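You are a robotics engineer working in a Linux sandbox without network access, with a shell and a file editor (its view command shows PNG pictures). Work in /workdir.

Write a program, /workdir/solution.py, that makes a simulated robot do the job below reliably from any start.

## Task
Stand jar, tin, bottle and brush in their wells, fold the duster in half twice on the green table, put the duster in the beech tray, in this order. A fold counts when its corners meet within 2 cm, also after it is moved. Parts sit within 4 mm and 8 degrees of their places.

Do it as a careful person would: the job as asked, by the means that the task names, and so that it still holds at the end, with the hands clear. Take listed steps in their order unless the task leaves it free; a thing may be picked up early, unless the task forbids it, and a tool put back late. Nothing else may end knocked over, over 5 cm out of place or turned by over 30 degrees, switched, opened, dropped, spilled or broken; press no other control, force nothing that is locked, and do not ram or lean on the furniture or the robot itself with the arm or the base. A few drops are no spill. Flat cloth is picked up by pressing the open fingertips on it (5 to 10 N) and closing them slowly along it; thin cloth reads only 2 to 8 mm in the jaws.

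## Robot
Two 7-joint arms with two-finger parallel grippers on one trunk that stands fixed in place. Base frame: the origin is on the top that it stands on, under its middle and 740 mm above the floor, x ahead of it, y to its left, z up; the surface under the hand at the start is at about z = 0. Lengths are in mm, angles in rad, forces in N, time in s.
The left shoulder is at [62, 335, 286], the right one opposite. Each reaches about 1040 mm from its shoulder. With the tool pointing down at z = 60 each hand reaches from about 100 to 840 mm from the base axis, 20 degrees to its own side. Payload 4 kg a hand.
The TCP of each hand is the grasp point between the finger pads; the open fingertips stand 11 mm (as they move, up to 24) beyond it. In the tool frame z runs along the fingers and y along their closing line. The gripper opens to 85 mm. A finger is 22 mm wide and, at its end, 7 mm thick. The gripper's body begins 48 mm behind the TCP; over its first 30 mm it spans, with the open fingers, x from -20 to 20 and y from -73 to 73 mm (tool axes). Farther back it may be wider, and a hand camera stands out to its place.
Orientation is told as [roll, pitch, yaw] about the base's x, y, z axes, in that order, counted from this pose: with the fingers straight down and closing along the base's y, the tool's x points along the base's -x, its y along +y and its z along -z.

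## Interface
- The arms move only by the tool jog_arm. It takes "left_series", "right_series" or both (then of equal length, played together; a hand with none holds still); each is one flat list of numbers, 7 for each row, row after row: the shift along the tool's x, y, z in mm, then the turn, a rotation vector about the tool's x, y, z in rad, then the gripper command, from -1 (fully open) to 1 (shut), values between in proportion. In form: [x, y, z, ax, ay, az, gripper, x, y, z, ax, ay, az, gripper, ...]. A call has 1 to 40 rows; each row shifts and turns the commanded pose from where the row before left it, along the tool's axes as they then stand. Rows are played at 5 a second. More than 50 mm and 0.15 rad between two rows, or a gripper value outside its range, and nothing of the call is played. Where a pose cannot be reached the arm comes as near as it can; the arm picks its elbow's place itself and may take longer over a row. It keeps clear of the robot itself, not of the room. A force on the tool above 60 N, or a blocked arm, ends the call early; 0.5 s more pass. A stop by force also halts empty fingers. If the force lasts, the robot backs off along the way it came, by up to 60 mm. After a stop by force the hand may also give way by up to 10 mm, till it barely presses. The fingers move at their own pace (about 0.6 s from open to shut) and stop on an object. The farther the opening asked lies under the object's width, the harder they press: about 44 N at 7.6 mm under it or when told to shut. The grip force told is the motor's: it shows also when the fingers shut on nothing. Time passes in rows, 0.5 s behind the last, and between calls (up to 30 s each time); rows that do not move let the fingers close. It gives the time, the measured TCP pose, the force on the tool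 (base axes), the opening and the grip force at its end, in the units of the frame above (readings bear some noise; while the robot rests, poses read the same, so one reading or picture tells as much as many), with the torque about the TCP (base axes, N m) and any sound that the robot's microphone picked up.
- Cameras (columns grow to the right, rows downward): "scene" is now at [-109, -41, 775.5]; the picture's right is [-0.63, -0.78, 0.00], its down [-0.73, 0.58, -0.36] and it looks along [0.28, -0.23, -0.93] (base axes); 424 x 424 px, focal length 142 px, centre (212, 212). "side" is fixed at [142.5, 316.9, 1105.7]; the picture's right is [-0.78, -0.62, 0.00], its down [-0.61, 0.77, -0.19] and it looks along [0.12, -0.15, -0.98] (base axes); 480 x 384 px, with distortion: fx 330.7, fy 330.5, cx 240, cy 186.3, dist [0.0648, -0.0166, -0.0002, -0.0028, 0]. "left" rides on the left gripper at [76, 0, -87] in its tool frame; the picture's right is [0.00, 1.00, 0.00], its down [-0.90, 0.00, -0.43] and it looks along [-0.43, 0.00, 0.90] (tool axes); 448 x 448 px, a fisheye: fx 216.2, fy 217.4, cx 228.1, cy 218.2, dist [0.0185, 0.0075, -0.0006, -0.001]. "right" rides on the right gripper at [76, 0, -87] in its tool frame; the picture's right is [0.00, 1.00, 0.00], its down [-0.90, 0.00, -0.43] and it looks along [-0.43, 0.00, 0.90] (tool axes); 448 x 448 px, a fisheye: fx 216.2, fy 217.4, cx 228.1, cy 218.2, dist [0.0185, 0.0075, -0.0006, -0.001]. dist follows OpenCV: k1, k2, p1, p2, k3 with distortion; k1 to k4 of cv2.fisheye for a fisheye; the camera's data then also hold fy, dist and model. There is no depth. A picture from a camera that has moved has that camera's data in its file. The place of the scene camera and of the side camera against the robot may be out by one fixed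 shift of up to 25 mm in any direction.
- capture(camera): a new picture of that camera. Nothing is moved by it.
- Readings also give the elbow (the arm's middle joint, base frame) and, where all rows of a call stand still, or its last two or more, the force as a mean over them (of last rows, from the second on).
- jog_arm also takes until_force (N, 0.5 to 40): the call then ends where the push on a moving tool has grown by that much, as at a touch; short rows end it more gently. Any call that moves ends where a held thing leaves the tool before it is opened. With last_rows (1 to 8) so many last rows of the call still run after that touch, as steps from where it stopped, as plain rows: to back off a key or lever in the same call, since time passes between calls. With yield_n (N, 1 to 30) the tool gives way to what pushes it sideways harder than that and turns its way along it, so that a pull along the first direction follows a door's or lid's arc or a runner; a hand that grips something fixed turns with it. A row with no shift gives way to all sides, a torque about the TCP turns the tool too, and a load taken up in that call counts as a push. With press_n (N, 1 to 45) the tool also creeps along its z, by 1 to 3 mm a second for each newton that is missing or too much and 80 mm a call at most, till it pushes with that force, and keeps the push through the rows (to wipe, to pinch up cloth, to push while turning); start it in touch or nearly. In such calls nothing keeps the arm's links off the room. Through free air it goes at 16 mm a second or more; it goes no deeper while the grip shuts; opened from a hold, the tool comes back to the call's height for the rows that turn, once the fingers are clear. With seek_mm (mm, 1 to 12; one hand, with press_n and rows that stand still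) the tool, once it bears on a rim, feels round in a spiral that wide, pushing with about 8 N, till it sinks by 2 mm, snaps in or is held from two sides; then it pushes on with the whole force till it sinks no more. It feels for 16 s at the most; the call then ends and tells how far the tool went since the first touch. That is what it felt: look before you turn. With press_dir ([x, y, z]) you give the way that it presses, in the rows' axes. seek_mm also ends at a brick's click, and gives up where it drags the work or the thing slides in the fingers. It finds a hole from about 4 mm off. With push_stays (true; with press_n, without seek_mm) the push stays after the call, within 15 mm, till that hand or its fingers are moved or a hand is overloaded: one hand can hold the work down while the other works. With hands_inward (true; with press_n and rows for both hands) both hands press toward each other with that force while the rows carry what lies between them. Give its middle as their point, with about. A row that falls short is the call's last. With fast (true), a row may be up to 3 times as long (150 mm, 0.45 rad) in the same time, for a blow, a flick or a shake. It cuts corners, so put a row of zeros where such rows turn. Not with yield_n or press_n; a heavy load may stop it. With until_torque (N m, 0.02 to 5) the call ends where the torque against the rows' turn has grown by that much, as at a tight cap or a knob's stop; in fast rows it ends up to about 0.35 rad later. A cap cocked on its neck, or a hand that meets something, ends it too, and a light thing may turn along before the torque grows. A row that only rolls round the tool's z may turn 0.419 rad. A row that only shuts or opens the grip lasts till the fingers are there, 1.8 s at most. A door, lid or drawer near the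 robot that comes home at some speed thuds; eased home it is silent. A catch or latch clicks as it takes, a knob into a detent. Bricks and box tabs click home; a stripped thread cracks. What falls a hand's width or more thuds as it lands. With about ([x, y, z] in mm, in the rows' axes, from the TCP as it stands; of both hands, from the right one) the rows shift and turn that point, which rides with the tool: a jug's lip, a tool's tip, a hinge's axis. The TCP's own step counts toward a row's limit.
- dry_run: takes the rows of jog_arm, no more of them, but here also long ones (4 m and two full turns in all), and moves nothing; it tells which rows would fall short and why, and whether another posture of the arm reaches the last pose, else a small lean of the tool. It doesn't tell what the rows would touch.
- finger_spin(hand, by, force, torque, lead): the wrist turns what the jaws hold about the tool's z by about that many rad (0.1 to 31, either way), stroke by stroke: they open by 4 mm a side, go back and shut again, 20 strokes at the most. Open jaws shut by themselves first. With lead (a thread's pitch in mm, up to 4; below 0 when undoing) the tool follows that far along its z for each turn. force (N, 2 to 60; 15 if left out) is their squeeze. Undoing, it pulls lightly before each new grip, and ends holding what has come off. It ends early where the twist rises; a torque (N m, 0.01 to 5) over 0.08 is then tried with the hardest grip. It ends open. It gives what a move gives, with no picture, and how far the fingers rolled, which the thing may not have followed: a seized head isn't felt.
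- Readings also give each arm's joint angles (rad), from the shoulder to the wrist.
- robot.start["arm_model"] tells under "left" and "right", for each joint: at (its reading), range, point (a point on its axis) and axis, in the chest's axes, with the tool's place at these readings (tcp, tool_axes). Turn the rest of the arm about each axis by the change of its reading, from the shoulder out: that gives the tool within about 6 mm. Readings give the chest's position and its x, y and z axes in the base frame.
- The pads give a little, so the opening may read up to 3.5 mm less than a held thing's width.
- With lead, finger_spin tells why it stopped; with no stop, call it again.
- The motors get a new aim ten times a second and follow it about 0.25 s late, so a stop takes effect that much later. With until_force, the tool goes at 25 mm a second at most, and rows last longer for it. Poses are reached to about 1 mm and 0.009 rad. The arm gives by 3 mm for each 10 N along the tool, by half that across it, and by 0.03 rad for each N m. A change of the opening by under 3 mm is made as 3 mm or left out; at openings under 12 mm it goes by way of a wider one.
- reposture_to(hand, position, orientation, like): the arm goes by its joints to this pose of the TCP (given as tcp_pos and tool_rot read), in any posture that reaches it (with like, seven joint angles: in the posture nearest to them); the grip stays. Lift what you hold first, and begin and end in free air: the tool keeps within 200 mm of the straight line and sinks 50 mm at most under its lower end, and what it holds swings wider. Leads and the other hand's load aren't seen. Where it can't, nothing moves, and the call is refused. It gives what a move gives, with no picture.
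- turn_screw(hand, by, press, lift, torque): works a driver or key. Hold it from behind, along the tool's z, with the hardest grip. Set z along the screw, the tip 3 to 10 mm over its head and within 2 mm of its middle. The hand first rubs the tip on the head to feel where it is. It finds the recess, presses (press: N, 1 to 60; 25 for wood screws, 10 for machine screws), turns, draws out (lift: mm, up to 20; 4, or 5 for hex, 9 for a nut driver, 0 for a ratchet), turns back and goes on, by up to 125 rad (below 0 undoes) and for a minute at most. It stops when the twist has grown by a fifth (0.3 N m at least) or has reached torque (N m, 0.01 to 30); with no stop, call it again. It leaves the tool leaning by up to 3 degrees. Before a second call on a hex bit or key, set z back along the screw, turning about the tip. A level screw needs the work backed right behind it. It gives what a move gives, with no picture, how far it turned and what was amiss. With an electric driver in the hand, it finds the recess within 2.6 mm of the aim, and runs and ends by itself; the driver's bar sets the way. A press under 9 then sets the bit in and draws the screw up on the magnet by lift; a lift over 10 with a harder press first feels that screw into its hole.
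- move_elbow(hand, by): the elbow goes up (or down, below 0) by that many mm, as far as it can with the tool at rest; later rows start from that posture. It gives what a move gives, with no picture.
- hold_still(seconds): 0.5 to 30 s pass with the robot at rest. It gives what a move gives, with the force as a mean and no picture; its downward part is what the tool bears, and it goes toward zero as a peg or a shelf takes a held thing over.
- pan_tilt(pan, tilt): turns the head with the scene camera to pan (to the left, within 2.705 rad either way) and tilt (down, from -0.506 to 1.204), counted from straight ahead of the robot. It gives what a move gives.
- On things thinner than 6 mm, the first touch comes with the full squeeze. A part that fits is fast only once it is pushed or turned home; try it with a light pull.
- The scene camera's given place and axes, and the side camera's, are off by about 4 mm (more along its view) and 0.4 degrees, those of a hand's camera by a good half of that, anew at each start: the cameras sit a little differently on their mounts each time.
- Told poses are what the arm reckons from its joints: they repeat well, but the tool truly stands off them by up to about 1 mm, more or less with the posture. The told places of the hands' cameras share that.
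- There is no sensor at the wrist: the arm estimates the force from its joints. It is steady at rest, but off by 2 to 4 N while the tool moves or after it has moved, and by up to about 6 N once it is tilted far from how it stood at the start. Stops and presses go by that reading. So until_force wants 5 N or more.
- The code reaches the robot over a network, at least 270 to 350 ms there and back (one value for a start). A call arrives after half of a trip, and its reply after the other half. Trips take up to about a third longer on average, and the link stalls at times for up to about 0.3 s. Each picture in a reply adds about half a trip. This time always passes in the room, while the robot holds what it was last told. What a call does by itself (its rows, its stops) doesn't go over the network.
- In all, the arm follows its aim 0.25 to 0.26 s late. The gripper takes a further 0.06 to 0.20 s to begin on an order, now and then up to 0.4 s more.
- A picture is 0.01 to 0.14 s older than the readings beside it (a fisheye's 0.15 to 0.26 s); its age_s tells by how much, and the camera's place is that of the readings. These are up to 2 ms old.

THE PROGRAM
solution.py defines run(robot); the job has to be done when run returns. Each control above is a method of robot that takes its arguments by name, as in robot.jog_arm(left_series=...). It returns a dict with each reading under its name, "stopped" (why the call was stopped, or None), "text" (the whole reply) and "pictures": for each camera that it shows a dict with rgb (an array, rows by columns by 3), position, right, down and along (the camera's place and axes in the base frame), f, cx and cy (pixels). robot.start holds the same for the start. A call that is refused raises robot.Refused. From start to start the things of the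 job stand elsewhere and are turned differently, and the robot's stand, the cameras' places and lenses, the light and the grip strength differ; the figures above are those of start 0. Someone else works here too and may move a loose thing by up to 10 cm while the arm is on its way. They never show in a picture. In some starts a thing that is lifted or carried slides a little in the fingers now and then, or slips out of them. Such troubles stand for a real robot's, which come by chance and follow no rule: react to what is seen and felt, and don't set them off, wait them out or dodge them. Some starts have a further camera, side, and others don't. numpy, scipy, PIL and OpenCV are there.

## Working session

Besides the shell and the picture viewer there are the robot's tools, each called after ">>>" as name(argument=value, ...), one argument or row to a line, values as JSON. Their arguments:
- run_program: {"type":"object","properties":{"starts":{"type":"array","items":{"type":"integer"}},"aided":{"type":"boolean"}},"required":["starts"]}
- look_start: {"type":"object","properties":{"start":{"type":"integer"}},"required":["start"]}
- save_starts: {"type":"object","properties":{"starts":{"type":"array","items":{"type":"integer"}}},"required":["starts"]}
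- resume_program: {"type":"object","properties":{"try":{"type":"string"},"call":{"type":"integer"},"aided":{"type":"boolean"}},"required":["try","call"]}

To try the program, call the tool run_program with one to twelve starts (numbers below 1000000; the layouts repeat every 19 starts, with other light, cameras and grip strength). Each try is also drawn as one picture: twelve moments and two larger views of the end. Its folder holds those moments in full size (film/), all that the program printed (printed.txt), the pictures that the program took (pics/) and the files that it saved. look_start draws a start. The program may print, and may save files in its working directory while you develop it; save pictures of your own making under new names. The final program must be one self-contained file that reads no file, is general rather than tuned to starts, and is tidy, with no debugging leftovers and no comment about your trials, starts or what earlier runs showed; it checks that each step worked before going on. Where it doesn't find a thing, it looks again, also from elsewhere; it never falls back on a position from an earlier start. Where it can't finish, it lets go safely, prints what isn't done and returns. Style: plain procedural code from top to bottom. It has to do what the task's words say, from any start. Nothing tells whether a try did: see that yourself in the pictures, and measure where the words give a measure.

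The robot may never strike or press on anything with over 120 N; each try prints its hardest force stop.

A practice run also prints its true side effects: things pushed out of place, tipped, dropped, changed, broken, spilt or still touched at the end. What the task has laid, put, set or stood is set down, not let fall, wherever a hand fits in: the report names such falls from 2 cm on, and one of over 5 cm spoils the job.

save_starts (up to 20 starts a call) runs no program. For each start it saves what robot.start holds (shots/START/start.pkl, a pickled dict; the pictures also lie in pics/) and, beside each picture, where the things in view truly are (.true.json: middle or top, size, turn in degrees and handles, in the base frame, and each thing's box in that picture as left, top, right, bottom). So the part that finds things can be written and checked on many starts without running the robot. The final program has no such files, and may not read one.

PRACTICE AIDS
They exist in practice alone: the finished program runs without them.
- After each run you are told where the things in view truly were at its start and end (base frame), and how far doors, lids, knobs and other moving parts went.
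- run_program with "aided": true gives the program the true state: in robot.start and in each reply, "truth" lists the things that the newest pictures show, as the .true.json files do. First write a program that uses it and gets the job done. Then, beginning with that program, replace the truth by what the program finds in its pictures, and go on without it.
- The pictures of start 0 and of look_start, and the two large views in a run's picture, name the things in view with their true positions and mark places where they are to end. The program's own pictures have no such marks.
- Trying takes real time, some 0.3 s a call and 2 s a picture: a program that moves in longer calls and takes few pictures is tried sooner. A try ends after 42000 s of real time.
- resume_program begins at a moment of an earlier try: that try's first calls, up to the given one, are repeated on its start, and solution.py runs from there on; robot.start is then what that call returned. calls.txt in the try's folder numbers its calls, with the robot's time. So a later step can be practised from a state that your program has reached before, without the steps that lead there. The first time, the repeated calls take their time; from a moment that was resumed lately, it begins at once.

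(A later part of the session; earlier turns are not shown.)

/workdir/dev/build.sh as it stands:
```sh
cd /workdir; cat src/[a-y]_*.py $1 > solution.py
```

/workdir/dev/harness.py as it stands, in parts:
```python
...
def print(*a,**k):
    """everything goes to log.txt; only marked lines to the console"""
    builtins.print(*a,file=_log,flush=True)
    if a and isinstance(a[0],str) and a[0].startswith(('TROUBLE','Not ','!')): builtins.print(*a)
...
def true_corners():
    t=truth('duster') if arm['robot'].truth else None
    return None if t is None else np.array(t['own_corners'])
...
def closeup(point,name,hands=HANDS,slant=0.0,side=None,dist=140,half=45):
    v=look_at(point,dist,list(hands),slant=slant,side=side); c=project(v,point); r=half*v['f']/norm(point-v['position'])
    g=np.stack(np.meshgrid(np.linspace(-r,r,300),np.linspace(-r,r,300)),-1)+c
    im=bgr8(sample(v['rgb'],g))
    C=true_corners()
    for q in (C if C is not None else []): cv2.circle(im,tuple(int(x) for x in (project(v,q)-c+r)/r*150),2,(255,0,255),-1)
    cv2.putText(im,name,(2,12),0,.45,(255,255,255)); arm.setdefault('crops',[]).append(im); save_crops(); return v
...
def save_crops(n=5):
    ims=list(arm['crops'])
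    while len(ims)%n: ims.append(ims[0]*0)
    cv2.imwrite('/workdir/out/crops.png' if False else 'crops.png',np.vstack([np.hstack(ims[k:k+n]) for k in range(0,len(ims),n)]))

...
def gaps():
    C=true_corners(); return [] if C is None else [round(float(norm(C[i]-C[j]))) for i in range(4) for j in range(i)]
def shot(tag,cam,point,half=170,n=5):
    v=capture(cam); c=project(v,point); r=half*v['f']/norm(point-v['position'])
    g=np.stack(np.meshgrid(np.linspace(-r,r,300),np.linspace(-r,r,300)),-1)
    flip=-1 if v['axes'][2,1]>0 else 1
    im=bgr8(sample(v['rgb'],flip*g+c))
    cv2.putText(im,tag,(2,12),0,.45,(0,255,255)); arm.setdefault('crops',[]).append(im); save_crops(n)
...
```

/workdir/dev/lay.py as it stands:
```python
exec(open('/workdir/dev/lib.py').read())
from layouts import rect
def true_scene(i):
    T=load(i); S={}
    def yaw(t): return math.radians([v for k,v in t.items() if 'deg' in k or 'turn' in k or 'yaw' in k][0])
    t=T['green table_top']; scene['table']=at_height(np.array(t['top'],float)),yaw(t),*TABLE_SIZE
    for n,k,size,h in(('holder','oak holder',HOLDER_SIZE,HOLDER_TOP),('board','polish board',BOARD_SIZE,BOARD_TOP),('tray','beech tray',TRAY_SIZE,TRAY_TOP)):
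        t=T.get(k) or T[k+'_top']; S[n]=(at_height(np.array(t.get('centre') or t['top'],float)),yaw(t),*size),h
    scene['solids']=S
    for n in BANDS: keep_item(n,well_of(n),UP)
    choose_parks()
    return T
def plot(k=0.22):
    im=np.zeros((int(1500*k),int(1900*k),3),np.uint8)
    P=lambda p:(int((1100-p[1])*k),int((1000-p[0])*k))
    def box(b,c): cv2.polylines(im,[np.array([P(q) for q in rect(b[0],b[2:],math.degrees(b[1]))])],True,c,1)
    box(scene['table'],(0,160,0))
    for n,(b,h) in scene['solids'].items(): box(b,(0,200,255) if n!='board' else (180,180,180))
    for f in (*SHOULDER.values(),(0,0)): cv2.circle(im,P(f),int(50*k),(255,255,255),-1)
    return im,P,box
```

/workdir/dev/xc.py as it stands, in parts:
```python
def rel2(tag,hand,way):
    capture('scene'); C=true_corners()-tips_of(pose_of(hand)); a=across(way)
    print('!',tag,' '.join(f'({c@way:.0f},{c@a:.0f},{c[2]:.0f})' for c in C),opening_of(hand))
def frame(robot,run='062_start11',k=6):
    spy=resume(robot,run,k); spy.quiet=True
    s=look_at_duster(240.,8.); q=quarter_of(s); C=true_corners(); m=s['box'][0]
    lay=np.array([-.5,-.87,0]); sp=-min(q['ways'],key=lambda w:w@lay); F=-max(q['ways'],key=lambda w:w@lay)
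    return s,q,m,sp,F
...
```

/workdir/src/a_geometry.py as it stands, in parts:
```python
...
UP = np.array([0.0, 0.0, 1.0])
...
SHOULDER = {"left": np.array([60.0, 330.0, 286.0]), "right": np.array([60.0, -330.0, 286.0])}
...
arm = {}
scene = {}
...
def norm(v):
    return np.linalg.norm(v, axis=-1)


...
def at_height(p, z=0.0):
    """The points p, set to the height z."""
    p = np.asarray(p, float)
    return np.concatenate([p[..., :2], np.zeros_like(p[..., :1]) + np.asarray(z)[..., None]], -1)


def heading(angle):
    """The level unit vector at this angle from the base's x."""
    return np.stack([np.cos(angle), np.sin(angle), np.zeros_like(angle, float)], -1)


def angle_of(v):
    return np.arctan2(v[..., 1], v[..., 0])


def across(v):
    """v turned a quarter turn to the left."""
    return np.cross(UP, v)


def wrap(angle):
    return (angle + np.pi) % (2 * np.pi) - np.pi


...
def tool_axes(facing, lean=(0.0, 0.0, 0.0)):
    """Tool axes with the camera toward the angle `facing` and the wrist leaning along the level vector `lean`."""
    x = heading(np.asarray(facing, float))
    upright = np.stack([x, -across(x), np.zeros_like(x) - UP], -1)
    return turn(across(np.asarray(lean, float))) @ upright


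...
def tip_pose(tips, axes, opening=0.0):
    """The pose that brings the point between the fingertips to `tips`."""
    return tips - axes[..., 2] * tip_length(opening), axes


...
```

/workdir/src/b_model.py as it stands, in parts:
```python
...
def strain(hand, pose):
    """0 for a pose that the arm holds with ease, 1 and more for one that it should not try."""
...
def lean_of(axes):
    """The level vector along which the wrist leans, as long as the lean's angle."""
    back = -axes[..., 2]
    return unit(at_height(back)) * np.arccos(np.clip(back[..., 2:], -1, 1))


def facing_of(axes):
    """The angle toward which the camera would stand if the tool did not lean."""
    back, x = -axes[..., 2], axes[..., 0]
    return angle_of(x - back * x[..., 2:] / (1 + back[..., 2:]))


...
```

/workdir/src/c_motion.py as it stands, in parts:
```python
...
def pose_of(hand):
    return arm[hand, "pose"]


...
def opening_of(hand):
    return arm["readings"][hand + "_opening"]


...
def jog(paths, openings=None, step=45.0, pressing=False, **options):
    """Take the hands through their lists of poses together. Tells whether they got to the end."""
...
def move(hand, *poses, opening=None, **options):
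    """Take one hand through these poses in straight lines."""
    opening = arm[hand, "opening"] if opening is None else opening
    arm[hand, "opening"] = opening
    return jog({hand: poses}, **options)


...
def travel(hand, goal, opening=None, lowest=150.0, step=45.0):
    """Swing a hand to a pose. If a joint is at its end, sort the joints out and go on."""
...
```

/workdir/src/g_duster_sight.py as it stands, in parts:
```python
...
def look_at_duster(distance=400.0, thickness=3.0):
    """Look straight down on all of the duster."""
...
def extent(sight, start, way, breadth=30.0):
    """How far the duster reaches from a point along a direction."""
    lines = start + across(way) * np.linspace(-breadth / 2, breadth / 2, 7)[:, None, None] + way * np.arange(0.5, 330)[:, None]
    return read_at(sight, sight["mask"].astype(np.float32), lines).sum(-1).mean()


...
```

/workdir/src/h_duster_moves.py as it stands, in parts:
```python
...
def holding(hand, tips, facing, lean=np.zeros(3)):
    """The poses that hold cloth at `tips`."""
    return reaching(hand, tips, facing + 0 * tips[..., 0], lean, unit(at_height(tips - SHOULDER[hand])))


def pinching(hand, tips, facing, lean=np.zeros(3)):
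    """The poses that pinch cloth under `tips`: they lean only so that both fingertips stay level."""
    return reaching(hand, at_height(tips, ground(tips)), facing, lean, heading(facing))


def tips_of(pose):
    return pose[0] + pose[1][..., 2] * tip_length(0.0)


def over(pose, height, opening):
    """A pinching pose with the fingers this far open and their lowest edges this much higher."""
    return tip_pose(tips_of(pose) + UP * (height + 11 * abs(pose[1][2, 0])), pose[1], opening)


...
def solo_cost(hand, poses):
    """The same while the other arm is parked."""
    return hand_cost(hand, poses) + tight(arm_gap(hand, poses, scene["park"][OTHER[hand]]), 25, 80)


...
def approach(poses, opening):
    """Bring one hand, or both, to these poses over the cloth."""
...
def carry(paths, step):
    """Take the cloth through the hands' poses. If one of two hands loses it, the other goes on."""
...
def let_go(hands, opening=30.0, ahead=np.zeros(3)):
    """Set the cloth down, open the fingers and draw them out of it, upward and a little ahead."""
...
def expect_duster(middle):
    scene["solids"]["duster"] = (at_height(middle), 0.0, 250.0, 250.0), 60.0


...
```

```bash
cd /workdir; cat src/e_survey.py; ls runs | tail -15; ls runs/066*
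```

```text
# ---------------------------------------------------------------- the table and what stands on it

TABLE_SIZE, TABLE_BORDER = (1400.0, 800.0), 25.0
HOLDER_SIZE, HOLDER_TOP, WELL_FLOOR = (205.0, 68.0), 28.0, 8.0
BOARD_SIZE, BOARD_TOP = (210.0, 100.0), 8.0
TRAY_SIZE, TRAY_TOP, TRAY_FLOOR = (205.0, 205.0), 26.0, 4.0

# The four things from foot to top, as bands: (height at its start, at its end, radius at its start, at its end, colour).
BANDS = {"jar": [(0, 41, 23, 23, "pale"), (41, 54, 22, 22, "black")],
         "tin": [(0, 19, 19, 19, "yellow"), (19, 43, 19, 19, "pale"), (43, 60, 19, 19, "yellow"), (60, 69, 18, 18, "pale")],
         "bottle": [(0, 18, 15, 15, "amber"), (18, 46, 15, 15, "pale"), (46, 56, 15, 15, "amber"),
                    (56, 68, 15, 8, "amber"), (68, 84, 9, 9, "black")],
         "brush": [(0, 52, 11, 11, "red"), (52, 63, 9, 9, None), (63, 84, 9, 12, "pale"), (84, 90, 12, 10, "pale")]}
RADIUS = {name: bands[0][2] for name, bands in BANDS.items()}
HEIGHT = {name: bands[-1][1] for name, bands in BANDS.items()}
WELL_AT = {"jar": -69.9, "tin": -14.7, "bottle": 33.8, "brush": 77.2}


def find_table(views, angles):
    """Fit the table's felt into the views."""
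    length, width = np.array(TABLE_SIZE) - 2 * TABLE_BORDER
    points = grid((0, 0), 1300, 10)
    felt, wood = seen_from_above(views, points, "felt", "wood")
    score, middle, angle = best_match([felt - wood], points, lambda a, b: [inside(a, b, length, width, 10)], 790, angles)
    if score < 0.3:
        raise Trouble("the green table is not in view")
    scene["table"] = middle, angle, *TABLE_SIZE


def keep_box(name, match, size, height, least):
    score, middle, angle = match
    if score < least:
        raise Trouble(f"the {name} is not in view")
    scene["solids"][name] = (at_height(middle), angle, *size), height


def move_holder(middle, angle):
    """Note the holder's place, and that of the things in it."""
    filled = [name for name in BANDS if in_well(name)]
    scene["solids"]["holder"] = (at_height(middle), angle, *HOLDER_SIZE), HOLDER_TOP
    for name in filled:
        keep_item(name, well_of(name), UP)


def find_holder(views, middle, half):
    """Find the holder: a wooden bar with four dark wells, with felt round it."""
    def areas(along, beside):
        wells = sum(np.clip((RADIUS[name] - np.hypot(along - at, beside)) / 3 + 0.5, 0, 1) for name, at in WELL_AT.items())
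        top = inside(along, beside, *HOLDER_SIZE)
        return top - wells, wells, inside(along, beside, *np.add(HOLDER_SIZE, 30)) - top

    points = grid(middle, half, 3, HOLDER_TOP)
    felt, wood, dark = seen_from_above(views, points, "felt", "wood", "dark")
    filled = any(in_well(name) for name in BANDS)
    angles = scene["solids"]["holder"][0][1] + np.radians(np.arange(-40, 41, 4)) if filled else np.radians(np.arange(0, 360, 4))
    score, middle, angle = best_match([wood * (1 - dark), dark * (1 - felt), felt], points, areas, 130, angles)
    if score < (0.4 if filled else 0.5):
        raise Trouble("the holder is not in view")
    move_holder(middle, angle)


def find_board(views, middle, half):
    """Find the board: a pale top with a narrow wooden rim."""
    def areas(along, beside):
        top, whole = inside(along, beside, *np.subtract(BOARD_SIZE, 10)), inside(along, beside, *BOARD_SIZE)
        return top, whole - top, inside(along, beside, *np.add(BOARD_SIZE, 24)) - whole

    points = grid(middle, half, 3, BOARD_TOP)
    felt, wood, pale = seen_from_above(views, points, "felt", "wood", "pale")
    match = best_match([pale - felt, wood, felt], points, areas, 135, np.radians(np.arange(0, 180, 3)))
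    keep_box("board", match, BOARD_SIZE, BOARD_TOP, 0.4)


def find_tray(views, middle, half):
    """Find the tray: a square of light wood with felt, the duster or the table's border round it."""
    def areas(along, beside):
        whole = inside(along, beside, *TRAY_SIZE)
        return whole, inside(along, beside, *np.add(TRAY_SIZE, 24)) - whole

    points = grid(middle, half, 3, TRAY_TOP - 6)
    felt, wood, pale, dark, blue = seen_from_above(views, points, "felt", "wood", "pale", "dark", "blue")
    depth = -box_distance(points, scene["table"])
    maps = np.minimum(wood + pale, 1) * (1 - dark) - felt, np.where(depth < TABLE_BORDER + 10, 0.7, np.minimum(felt + blue, 1))
    match = best_match(maps, points, areas, 165, np.radians(np.arange(0, 90, 2)), depth > 70)
    keep_box("tray", match, TRAY_SIZE, TRAY_TOP, 0.55)


def largest_part(mask):
    labels, count = ndimage.label(mask)
    return labels == 1 + np.argmax(np.bincount(labels.ravel(), minlength=count + 2)[1:])


def find_duster(views, middle, half):
    """Find the box that holds the duster: the largest blue patch on the table."""
    points = grid(middle, half, 5, 15)
    blue = (seen_from_above(views, points, "blue")[0] > 0.5) & (box_distance(points, scene["table"]) < 0)
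    blue = largest_part(ndimage.binary_closing(blue & (feet_gap(points) > 5), iterations=3))
    if blue.sum() < 200:
        raise Trouble("the duster is not in view")
    centre, size, degrees = cv2.minAreaRect(points[blue][:, :2].astype(np.float32))
    scene["solids"]["duster"] = (at_height(centre), math.radians(degrees), *size), 80.0


def well_of(name):
    middle, angle = scene["solids"]["holder"][0][:2]
    return at_height(middle + heading(angle) * WELL_AT[name], WELL_FLOOR)


def fit_holder(view, reach=8.0, rise=False):
    """Fit the holder's rim and its empty wells to a close view. Gives the contrast, the middle of its top and its angle."""
    box = scene["solids"]["holder"][0]
    edges = [circle_edges(at_height(well_of(name), HOLDER_TOP), UP, RADIUS[name] + 1) for name in BANDS if not in_well(name)]
    middle = at_height(box[0], HOLDER_TOP)
    contrast, shift, angle = snap(view, np.concatenate(edges + [box_edges(box, HOLDER_TOP)]), middle, reach, reach / 130, rise)
    return contrast, middle + shift, box[1] + angle


def ground(points, margin=0.0):
    """The height of what a thing would rest on at these points, leaving the wells aside."""
    under = [box_distance(points, scene["solids"][name][0]) < margin for name in ("holder", "board", "tray")]
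    return np.select(under, [HOLDER_TOP, BOARD_TOP, TRAY_FLOOR], 0.0)


def lying_foot(name, middles, axis):
    """The middle of the thing's foot when it lies along the axis with its middle over these points."""
    under = [ground(middles + axis * s * HEIGHT[name]) for s in (-0.35, 0, 0.35)]
    return at_height(middles, np.maximum(under[1], (under[0] + under[2]) / 2) + RADIUS[name]) - axis * HEIGHT[name] / 2


def in_well(name):
    return name in scene and scene[name][1][2] > 0.9 and norm((scene[name][0] - well_of(name))[:2]) < 7


def keep_item(name, foot, axis):
    """Note where a thing stands or lies: the middle of its foot, and the way to its top."""
    scene[name] = foot, axis
    width, lying = 2 * RADIUS[name], axis[2] < 0.5
    box = foot + axis * HEIGHT[name] / 2, angle_of(axis), HEIGHT[name] if lying else width, width
    scene["solids"][name] = box, foot[2] + (RADIUS[name] if lying else HEIGHT[name])


def item_scores(name, views, feet, axis):
    """How well (0 to 1) the views show the thing's colours on it and not beside it, were its foot at these places."""
    bands = [band for band in BANDS[name] if band[4]]
    totals, weights = ({band[4]: 0.0 for band in bands} for _ in range(2))
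    top, top_radius = feet + axis * HEIGHT[name], bands[-1][3]
    for view in views:
        way = view["position"] - (feet + top) / 2
        along = unit(way) @ axis
        toward = unit(unit(way) - axis * along[:, None])
        side = np.cross(axis, toward)
        spokes = np.array([toward + side, toward * 1.4, toward - side]) / 1.4
        beyond = top + 7 * axis - toward * (top_radius + 5) * along[:, None]
        patches = [([top + spokes * top_radius * s for s in (-0.7, 0.7)],
                    [beyond, top + side * (top_radius + 6), top - side * (top_radius + 6)],
                    bands[-1][4], np.maximum(along, 0) ** 2)]
        for low, high, wide, narrow, colour in bands:
            on = [feet + axis * (low + (high - low) * s) + spokes * (wide + (narrow - wide) * s) for s in (0.25, 0.75)]
            off = [feet + axis * (low + high) / 2 + side * (wide + 6) * s for s in (-1, 1)] + [beyond] * (high == HEIGHT[name])
            patches.append((on, off, colour, (1 - along ** 2) * (high - low) / 20))
        for on, off, colour, size in patches:
            on = np.concatenate(on)
            pixels = project(view, on)
            weight = sample(view["free"], pixels) * size * (400 / norm(way)) ** 4
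            weight *= (on[..., 2] > HOLDER_TOP) | (box_distance(on, scene["solids"]["holder"][0]) > 0)
            spill = sample(view[colour], project(view, off)).mean(0)
            totals[colour] += np.sum(sample(view[colour], pixels) * weight, 0) * (1 - 0.6 * spill)
            weights[colour] += np.sum(weight, 0)
    return np.prod([totals[colour] / (weights[colour] + 0.2) + 0.01 for colour in totals], 0) ** (1 / len(totals))


def find_item(name, views, middle, half):
    """Find one of the four things, standing or lying."""
    points = grid(middle, half, 4).reshape(-1, 3)
    points = points[(box_distance(points, scene["table"]) < 10) & (feet_gap(points) > 15)]
    for other in BANDS:
        if other != name and other in scene:
            points = points[box_distance(points, scene["solids"][other][0]) > 0]
    feet = at_height(points, np.where(norm((points - well_of(name))[:, :2]) < 12, WELL_FLOOR, ground(points, 6.0)))
    scores = item_scores(name, views, feet, UP)
    best = scores.max(), feet[np.argmax(scores)], UP
    middles = feet + UP * RADIUS[name]
    likely = np.prod(seen_from_above(views, middles, *{band[4] for band in BANDS[name] if band[4]}, spread=7), 0)
    middles = middles[np.argsort(-likely)[:600]]
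    for axis in heading(np.radians(np.arange(0, 360, 10))):
        feet = lying_foot(name, middles, axis)
        scores = item_scores(name, views, feet, axis)
        if scores.max() > best[0]:
            best = scores.max(), feet[np.argmax(scores)], axis
    if best[0] < 0.3:
        raise Trouble(f"the {name} is not in view")
    keep_item(name, *best[1:])
    return best[0]


def fit_item(name, view, reach=8.0):
    """Fit the thing's outline and bands to a close view. Gives the contrast, its foot and its axis."""
    foot, axis = scene[name]
    heights, radii = np.array([[band[:2], band[2:4]] for band in BANDS[name]], float).transpose(1, 0, 2).reshape(2, -1)
    middle = foot + axis * HEIGHT[name] / 2
    edges = [circle_edges(foot + axis * z, axis, r) for z, r in sorted(set(zip(heights, radii)))]
    side = np.cross(axis, unit(middle - view["position"]))
    if norm(side) > 0.35:
        edges += [[(foot + axis * z + sign * unit(side) * np.interp(z, heights, radii), axis)
                   for z in np.arange(2, HEIGHT[name], 3)] for sign in (-1, 1)]
    edges = np.concatenate(edges)
    sight = edges[:, :1] + unit(view["position"] - edges[:, :1]) * np.arange(2, 100, 2)[:, None] - foot
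    hidden = norm(np.cross(sight, axis)) < np.interp(sight @ axis, heights, radii, left=0, right=0) - 0.3
    sunk = (edges[:, 0, 2] < HOLDER_TOP) & (box_distance(edges[:, 0], scene["solids"]["holder"][0]) < 0)
    contrast, shift, angle = snap(view, edges[~hidden.any(1) & ~sunk], middle, reach, 0.25 * (axis[2] < 0.5))
    axis = turn(UP * angle) @ axis
    return contrast, middle + shift - axis * HEIGHT[name] / 2, axis


def sweep_table():
    """Pictures of all of the table that the hands can reach."""
    views = []
    for hand in HANDS:
        outermost = to_polar(hand, scene["park"][hand])[0]
        for bearing in np.linspace(-SIDE[hand] * 0.9, min(1.3, abs(outermost)) * SIDE[hand], 3):
            pose = from_polar(hand, [bearing, 370, 400, -0.15, 0, 0])
            if box_distance(pose[0], scene["table"]) < 60:
                go(hand, pose, opening=85.0)
                views.append(capture(hand))
    return views


def survey():
    """Find everything on the table."""
    views = sweep_table()
    find_table(views, scene["table"][1] + np.radians(np.arange(-3, 3.1, 0.75)))
    middle = scene["table"][0]
    for find in (find_holder, find_board, find_tray, find_duster):
        find(views, middle, 750)
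    board = scene["solids"]["board"][0][0]
    for hand in HANDS[::-1]:
        views.append(look_at(board + UP * 30, 320, slant=0.55, side=angle_of(SHOULDER[hand] - board)))
    loose = [name for name in ("tin", "brush", "jar", "bottle") if not in_well(name)]
    for name in loose:
        scene.pop(name, None)
    for name in loose:
        find_item(name, views, middle, 750)
        scene[name, "views"] = views


def begin(robot):
    """Take in the state at the start and bring both arms to their parks."""
    arm.clear()
    scene.clear()
    arm["robot"], scene["solids"] = robot, {}
    note(robot.start)
    for hand in HANDS:
        arm[hand, "opening"], arm[hand, "load"], arm[hand, "missed"] = 85.0, NO_LOAD, []
    views = [make_view(picture, camera) for camera, picture in robot.start["pictures"].items() if camera != "side"]
    find_table(views, np.radians(np.arange(0, 180, 1.5)))
    choose_parks()
    for hand in sorted(HANDS, key=lambda h: -SIDE[h] * pose_of(h)[0][1]):
        reposture(hand, scene["park"][hand])
052_start11
053_start11
054_start11
055_start11
056_start11
057_start11
058_start11
059_start11
060_start11
061_start11
062_start11
063_start11
064_start11
065_start11
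066_start11
calls.txt
crops.png
film
film.png
log.txt
pics
printed.txt
s001.png
s023.png
solution.py
v001.pkl
v002.pkl
v003.pkl
v004.pkl
v005.pkl
v006.pkl
v007.pkl
v008.pkl
v009.pkl
v010.pkl
v011.pkl
v012.pkl
v013.pkl
v014.pkl
v015.pkl
v016.pkl
v017.pkl
v018.pkl
v019.pkl
v020.pkl
v021.pkl
v022.pkl
v023.pkl
v024.pkl
```

View /workdir/start0/pics/000_side.png

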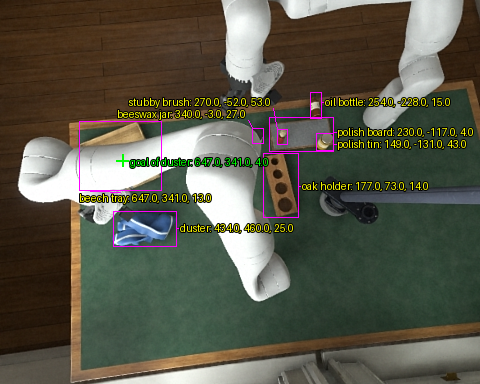

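```bash
cd /workdir; python dev/t21.py 2>&1 | tail -22; cat runs/066_start11/printed.txt | head -30
```

```text
0: spread 0.4/0.7 first 0.3/0.8 second 0.6 sw -0.2 lean [[-0.1, 0.1], [0.1, -0.1]] stow left 0.0 f0 4s
1: spread 0.4/0.7 first 0.1/0.6 second 0.6 sw 0.3 lean [[0.0, 0.2], [-0.0, -0.2]] stow left 0.1 f0 8s
2: spread 0.5/0.9 first 0.3/0.7 second 1.6 sw 0.0 lean [[-0.2, 0.0], [0.0, -0.0]] stow left 0.0 f0 7s
3: spread 0.3/1.3 first 0.3/0.7 second 1.3 sw -0.3 lean [[-0.2, 0.0], [0.2, -0.0]] stow left 0.0 f0 7s
4: spread 1.5/2.9 first 0.7/2.7 second 6.3 sw 0.0 lean [[-0.0, 0.0], [0.0, -0.0]] stow left 0.0 f0 4s
5: spread 0.4/0.9 first 0.2/0.6 second 0.5 sw -0.3 lean [[-0.2, 0.1], [0.2, -0.1]] stow left 0.0 f0 7s
6: spread 0.5/0.7 first 0.4/0.8 second 2.1 sw 0.2 lean [[0.0, -0.0], [-0.4, 0.0]] stow left 0.0 f0 5s
7: spread 1.6/2.3 first 1.5/3.0 second 1.2 sw -1.4 lean [[-0.2, 0.0], [0.2, -0.0]] stow left 0.0 f0 6s
8: spread 0.3/1.3 first 0.3/0.7 second 1.3 sw -0.3 lean [[-0.2, 0.0], [0.2, -0.0]] stow left 0.0 f0 7s
9: spread 0.3/0.5 first 0.1/0.5 second 0.7 sw -0.5 lean [[-0.1, 0.1], [0.1, -0.1]] stow left 0.1 f0 6s
10: spread 0.2/1.0 first 0.2/0.7 second 0.6 sw -0.2 lean [[0.0, 0.3], [-0.0, -0.0]] stow left 0.0 f0 8s
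11: spread 0.4/1.0 first 0.3/0.8 second 0.5 sw -0.2 lean [[-0.2, 0.1], [0.2, -0.1]] stow left 0.0 f0 7s
12: spread 0.4/1.6 first 0.4/1.0 second 1.6 sw -0.2 lean [[0.1, -0.0], [-0.1, 0.0]] stow left 0.0 f0 8s
13: spread 1.2/5.5 first 0.7/2.5 second 1.0 sw -1.4 lean [[-0.2, 0.0], [0.2, -0.0]] stow left 0.0 f0 7s
14: spread 1.9/5.9 first 1.0/2.4 second 0.8 sw -0.9 lean [[-0.2, 0.1], [0.2, -0.1]] stow left 0.4 f0 6s
15: spread 0.3/0.4 first 0.3/0.6 second 0.5 sw 0.0 lean [[-0.1, 0.1], [0.1, -0.1]] stow left 0.0 f0 5s
16: spread 0.4/0.5 first 0.4/1.1 second 0.5 sw 0.2 lean [[0.2, 0.1], [-0.2, -0.1]] stow left 0.1 f0 4s
17: spread 0.1/0.6 first 0.2/0.6 second 0.6 sw -0.2 lean [[0.0, 0.3], [-0.0, -0.0]] stow left 0.0 f0 8s
18: spread 0.5/1.1 first 0.3/0.7 second 1.8 sw 0.0 lean [[-0.1, 0.0], [0.0, -0.0]] stow left 0.0 f0 7s
! end tips [321. 706.   0.] [327. 720.   0.] -313 47
! lifted [4.2] (-178,5,-26) (-176,-9,-26) (-181,-6,-20) (-170,-1,-11) 3.4
! at 1 (-86,6,-115) (-85,-9,-115) (-89,-5,-109) (-81,0,-106) 3.4
! at 18 (-73,-74,-114) (-59,-80,-114) (-65,-81,-108) (-66,-71,-104) 3.4
! at 31 (-75,-74,-113) (-61,-80,-113) (-67,-81,-107) (-68,-71,-103) 3.4
! at 49 (-106,-10,-113) (-99,-23,-113) (-105,-21,-107) (-99,-13,-103) 3.4
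! at 57 (-83,-82,-113) (-70,-87,-113) (-70,-85,-106) (-71,-74,-98) 2.3
! at 62 (-48,-107,-113) (-34,-107,-113) (-36,-106,-106) (-39,-96,-97) 2.3
! laid (-47,-109,-113) (-33,-110,-113) (-34,-108,-106) (-37,-97,-97) 2.3
! [15, 14, 4, 14, 13, 10]
```

View /workdir/runs/066_start11/crops.png

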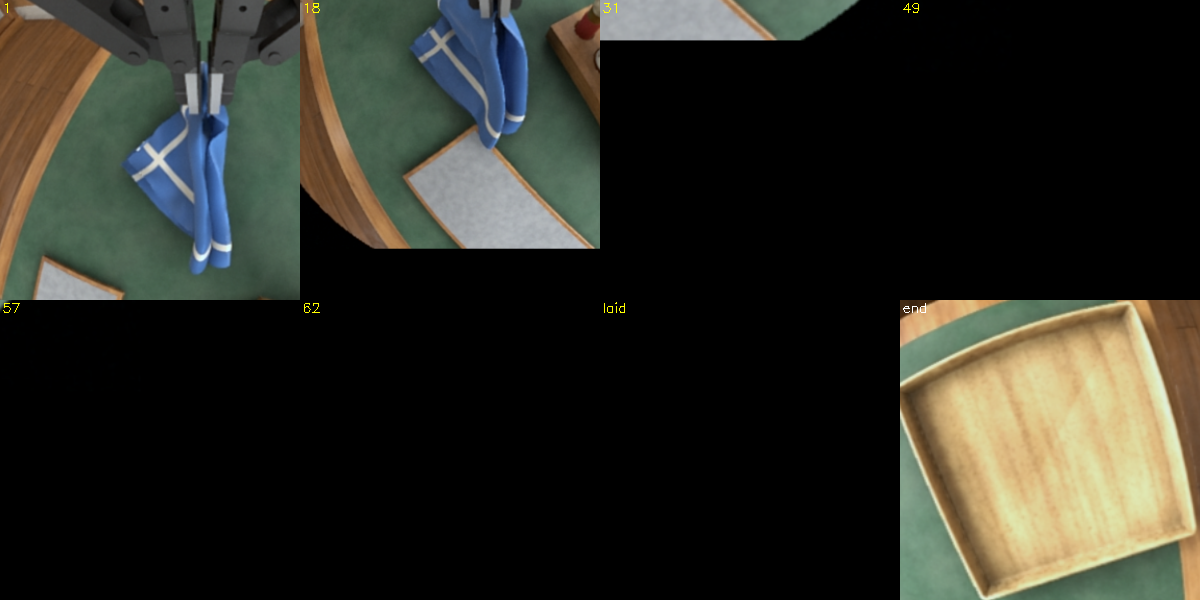

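View /workdir/runs/065_start11/crops.png

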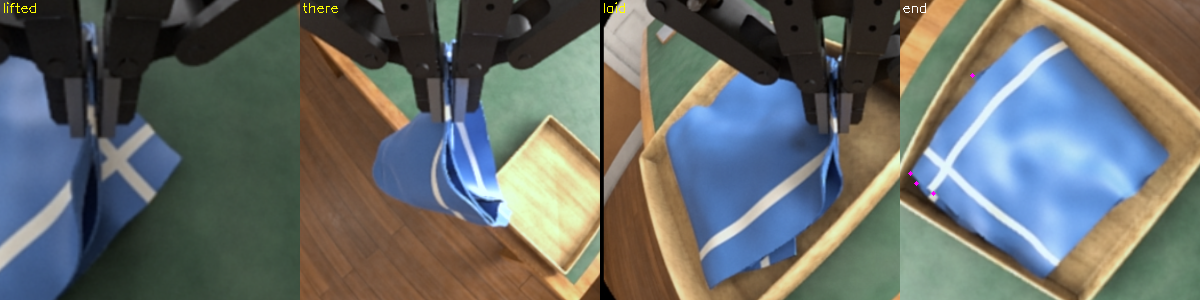

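```bash
cd /workdir; cat >> dev/xc.py <<'EOF'
def scoop(hand,edge,out,inner,width,spin,tilt0,tilt1,press,share=1.0):
    "inner finger stays (share=1) at `inner` from the edge; the outer one sweeps in on the table"
    def pose(o,h):
        t=tilt0+(tilt1-tilt0)*(1-o/width); axes=tool_axes(angle_of(out)+spin,out*t)
        mid=edge-out*inner+out*(o/2*share+width/2*(1-share))
        return tip_pose(at_height(mid,h+(o/2+7*(t>0))*abs(math.sin(t))),axes,o)
    approach({hand:pose(width,90)},width); move(hand,pose(width,25)); f0=arm['readings'][hand+'_contact_force'][2]
    jog({hand:[pose(width,-press)]*3},pressing=True); print('! press',arm['readings'][hand+'_contact_force'][2],f0,round(pose_of(hand)[0][2]-pose(width,0)[0][2],1))
    os=[*np.arange(width,0,-5.),0.,0.,0.]; k=len(os)*2//3
    for part in (os[:k],os[k:]):
        jog({hand:[pose(o,-press) for o in part]},{hand:part},pressing=True); print('! press',opening_of(hand),arm['readings'][hand+'_contact_force'][2],round(pose_of(hand)[0][2]-pose(opening_of(hand),0)[0][2],1))
        shot('closing',hand,edge-out*inner/2,60,4)
    arm['shut']=[opening_of(hand)]
    jog({hand:[pose(0.,h) for h in (3,8,25)]})
def carry_test(edge,out,inner,length,diag,grab,lead=.3,release=24.,land=0.,n=4,side=0.):
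    hand='left'; tray,angle=scene["solids"]["tray"][0][:2]; hang=length-inner*.8; half=length/2
    st=np.array([(-half-80,hang+45),(-half-35,hang+28),(-half-8+land,hang+8),(-half+25+land,hang-14),(-half*.15,.55*hang),(half*.4,.24*hang),(half+4-inner*.85,18)])
    opts=[]
    for spin,way in itertools.product((-np.pi/2,np.pi/2),heading(angle+(np.arange(4)+.5*diag)*np.pi/2)):
        take=pinching(hand,edge,angle_of(out)+spin); tips=at_height(tray+way*st[:,:1]+across(way)*side,st[:,1]); L=way*np.linspace(0,lead,len(tips))[:,None]
        path=holding(hand,tips,angle_of(way)+spin,L)
        opts.append((solo_cost(hand,take)+np.max(strain(hand,path))+.03*np.max(wrap(facing_of(path[1])-angle_of(tips-SHOULDER[hand]))**2)+2*norm(lean_of(path[1][-1])-L[-1])**2,spin,path,way))
    c,spin,path,way=min(opts,key=lambda o:o[0])
    grab(spin); rel2(f'lifted {arm["shut"]}',hand,out); shot('lifted',hand,edge,70,n)
    body=edge-out*length*.7; height=hang+120; shares=np.array([0,.2,.5,.8,1]); start=tips_of(pose_of(hand))
    carry({hand:holding(hand,at_height(start+(body-start)*shares[:,None],np.linspace(start[2],height,5)),facing_of(pose_of(hand)[1]))},20); rel2('air',hand,out); shot('air',hand,tips_of(pose_of(hand))-UP*70,120,n)
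    above=holding(hand,at_height(tips_of(path)[0],height),facing_of(path[1][0]))
    travel(hand,above,lowest=min(above[0][2],pose_of(hand)[0][2]),step=30); rel2('there',hand,way); shot('there',hand,tips_of(pose_of(hand))-UP*70,120,n)
    carry({hand:path},20); rel2('laid',hand,way); shot('laid',hand,tray,120,n)
    expect_duster(tray); let_go([hand],release,way*lead*1.3); s=look_at_duster(240.,8.); rel2('end',hand,way); print('!',gaps()); closeup(tray,'end',dist=250,half=130); save_crops(n)
EOF
cat > dev/x33.py <<'EOF'
def run(robot):
    s,q,m,sp,F=frame(robot)
    edge=m+F*extent(s,m,F)
    carry_test(edge,F,36.,160.,False,lambda spin:scoop('left',edge,F,36.,52.,spin,.06,.12,1.0))
EOF
sh dev/build.sh "dev/harness.py dev/xc.py dev/x33.py"
```

```text
(no output)
```

>>> resume_program(
  try="062_start11",
  call=197,
  aided=true,
)

```text
start 11: the program ran to its end; ended at 632 s after 29 calls; force stops 0; side effects: none; picture: runs/067_start11/film.png
truly, at the start (base frame, mm): oak holder middle [202.0, 147.0, 14.0], turned -98.0 degrees; beeswax jar middle [367.0, 343.0, 27.0], turned -50.0 degrees; polish tin middle [367.0, 101.0, 43.0], turned 75.0 degrees; oil bottle middle [447.0, 40.0, 15.0], turned -172.0 degrees; stubby brush middle [394.0, 178.0, 53.0], turned -104.0 degrees; duster middle [140.0, 775.0, 23.0], its own corners [[94.0, 778.0, 1.0], [145.0, 854.0, 5.0], [211.0, 844.0, 2.0], [98.0, 695.0, 4.0]], 17% lying open; green table top [115.0, 260.0, 0.0], turned 90.0 degrees; beech tray top [399.0, 795.0, 4.0], turned 92.0 degrees; polish board middle [389.0, 184.0, 4.0], turned 94.0 degrees; beech tray middle [399.0, 795.0, 13.0], turned 92.0 degrees
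truly, at the end (base frame, mm): oak holder middle [203.0, 147.0, 14.0], turned -98.0 degrees; beeswax jar middle [212.0, 215.0, 35.0], turned 76.0 degrees; polish tin middle [205.0, 161.0, 43.0], turned 111.0 degrees; oil bottle middle [198.0, 112.0, 50.0], turned 174.0 degrees; stubby brush middle [192.0, 69.0, 53.0], turned -82.0 degrees; duster middle [401.0, 799.0, 11.0], its own corners [[363.0, 892.0, 29.0], [327.0, 868.0, 5.0], [312.0, 862.0, 11.0], [334.0, 867.0, 15.0]], 28% lying open; green table top [115.0, 260.0, 0.0], turned 90.0 degrees; beech tray top [399.0, 795.0, 4.0], turned 92.0 degrees; beech tray middle [399.0, 795.0, 13.0], turned 92.0 degrees
! press 4.6 1.0 0.8
! press 12.5 8.0 1.3
! press 8.7 9.0 1.3
! lifted [8.7] (-123,-73,-25) (-112,-82,-25) (-118,-83,-19) (-116,-75,-8) 8.7
! air (-1,-40,-173) (-12,-62,-129) (-29,-53,-135) (-33,-42,-131) 8.7
! there (18,-18,-179) (-1,-51,-137) (-26,-60,-133) (-30,-43,-130) 4.9
! laid (-149,-34,12) (-125,-70,-12) (-119,-86,-7) (-125,-64,-2) 4.9
! end (-156,12,-99) (-133,-24,-123) (-128,-40,-117) (-132,-17,-113) 85.1
! [49, 62, 17, 41, 12, 23]
```

View /workdir/runs/067_start11/crops.png

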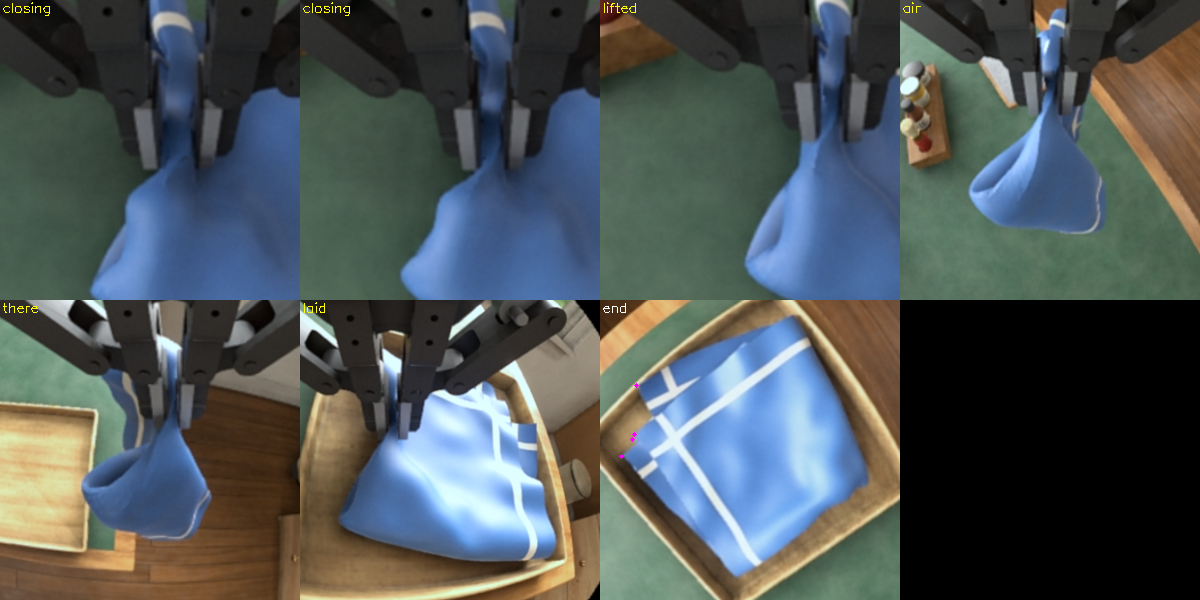

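```bash
cd /workdir; cat >> dev/xc.py <<'EOF'
def straddle(hand,mid,facing,width,press,lean=np.zeros(3),rate=4.):
    def pose(o,h): return over(tip_pose(at_height(mid),tool_axes(facing,lean)),h,o)
    approach({hand:pose(width,90)},width); move(hand,pose(width,25))
    jog({hand:[pose(width,-press)]*3},pressing=True); print('! press',arm['readings'][hand+'_contact_force'][2],round(pose_of(hand)[0][2]-pose(width,0)[0][2],1)); shot('down',hand,mid,70,4)
    os=[*np.arange(width,0,-rate),0.,0.,0.]; k=len(os)//2
    for part in (os[:k],os[k:]):
        jog({hand:[pose(o,-press) for o in part]},{hand:part},pressing=True); print('! press',opening_of(hand),arm['readings'][hand+'_contact_force'][2],round(pose_of(hand)[0][2]-pose(opening_of(hand),0)[0][2],1))
    shot('closed',hand,mid,70,4)
    arm['shut']=[opening_of(hand)]
    jog({hand:[pose(0.,h) for h in (3,8,25)]})
EOF
sed -i 's/def carry_test(edge,out,inner,length,diag,grab,lead=.3,release=24.,land=0.,n=4,side=0.):/def carry_test(edge,out,inner,length,diag,grab,lead=.3,release=24.,land=0.,n=4,side=0.,spins=(-np.pi\/2,np.pi\/2)):/' dev/xc.py
python - <<'EOF'
s=open('/workdir/dev/xc.py').read()
i=s.index('def carry_test'); s=s[:i]+s[i:].replace('itertools.product((-np.pi/2,np.pi/2),','itertools.product(spins,',1)
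open('/workdir/dev/xc.py','w').write(s)
EOF
cat > dev/x33.py <<'EOF'
def run(robot):
    s,q,m,sp,F=frame(robot)
    out=-q['closed']; tip=true_corners().mean(0)*[1,1,0]
    print('!',[(round(float((c-tip)@out)),round(float((c-tip)@across(out)))) for c in true_corners()])
    carry_test(tip,out,22.,221.,True,lambda spin:straddle('left',tip-out*20,angle_of(out)+spin,84.,3.0),spins=(0,np.pi),release=50.)
EOF
sh dev/build.sh "dev/harness.py dev/xc.py dev/x33.py"
```

```text
(no output)
```

>>> resume_program(
  try="062_start11",
  call=197,
  aided=true,
)

```text
start 11: the program ran to its end; ended at 634 s after 29 calls; force stops 0; side effects: none; picture: runs/068_start11/film.png
truly, at the start (base frame, mm): oak holder middle [202.0, 147.0, 14.0], turned -98.0 degrees; beeswax jar middle [367.0, 343.0, 27.0], turned -50.0 degrees; polish tin middle [367.0, 101.0, 43.0], turned 75.0 degrees; oil bottle middle [447.0, 40.0, 15.0], turned -172.0 degrees; stubby brush middle [394.0, 178.0, 53.0], turned -104.0 degrees; duster middle [140.0, 775.0, 23.0], its own corners [[94.0, 778.0, 1.0], [145.0, 854.0, 5.0], [211.0, 844.0, 2.0], [98.0, 695.0, 4.0]], 17% lying open; green table top [115.0, 260.0, 0.0], turned 90.0 degrees; beech tray top [399.0, 795.0, 4.0], turned 92.0 degrees; polish board middle [389.0, 184.0, 4.0], turned 94.0 degrees; beech tray middle [399.0, 795.0, 13.0], turned 92.0 degrees
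truly, at the end (base frame, mm): oak holder middle [203.0, 147.0, 14.0], turned -98.0 degrees; beeswax jar middle [212.0, 215.0, 35.0], turned 76.0 degrees; polish tin middle [205.0, 161.0, 43.0], turned 111.0 degrees; oil bottle middle [198.0, 112.0, 50.0], turned 174.0 degrees; stubby brush middle [192.0, 69.0, 53.0], turned -82.0 degrees; duster middle [386.0, 781.0, 15.0], its own corners [[334.0, 703.0, 13.0], [327.0, 709.0, 8.0], [322.0, 708.0, 15.0], [318.0, 708.0, 16.0]], 24% lying open; green table top [115.0, 260.0, 0.0], turned 90.0 degrees; beech tray top [396.0, 792.0, 4.0], turned 92.0 degrees; beech tray middle [396.0, 792.0, 13.0], turned 92.0 degrees
! [(1, -9), (-1, 6), (4, 3), (-3, 0)]
! press 11.2 1.0
! press 39.9 10.1 1.0
! press 4.2 9.7 0.4
! lifted [4.2] (5,1,17) (9,-1,17) (5,-1,20) (10,-1,22) 4.2
! air (7,1,18) (10,-1,18) (6,-1,21) (10,-1,23) 4.2
! there (12,2,11) (15,2,12) (15,1,14) (25,1,15) 3.4
! laid (8,1,14) (10,0,16) (9,-0,18) (19,-0,22) 3.4
! end (38,8,-115) (38,-2,-120) (42,-5,-113) (45,-8,-112) 85.1
! [10, 13, 9, 17, 12, 4]
```

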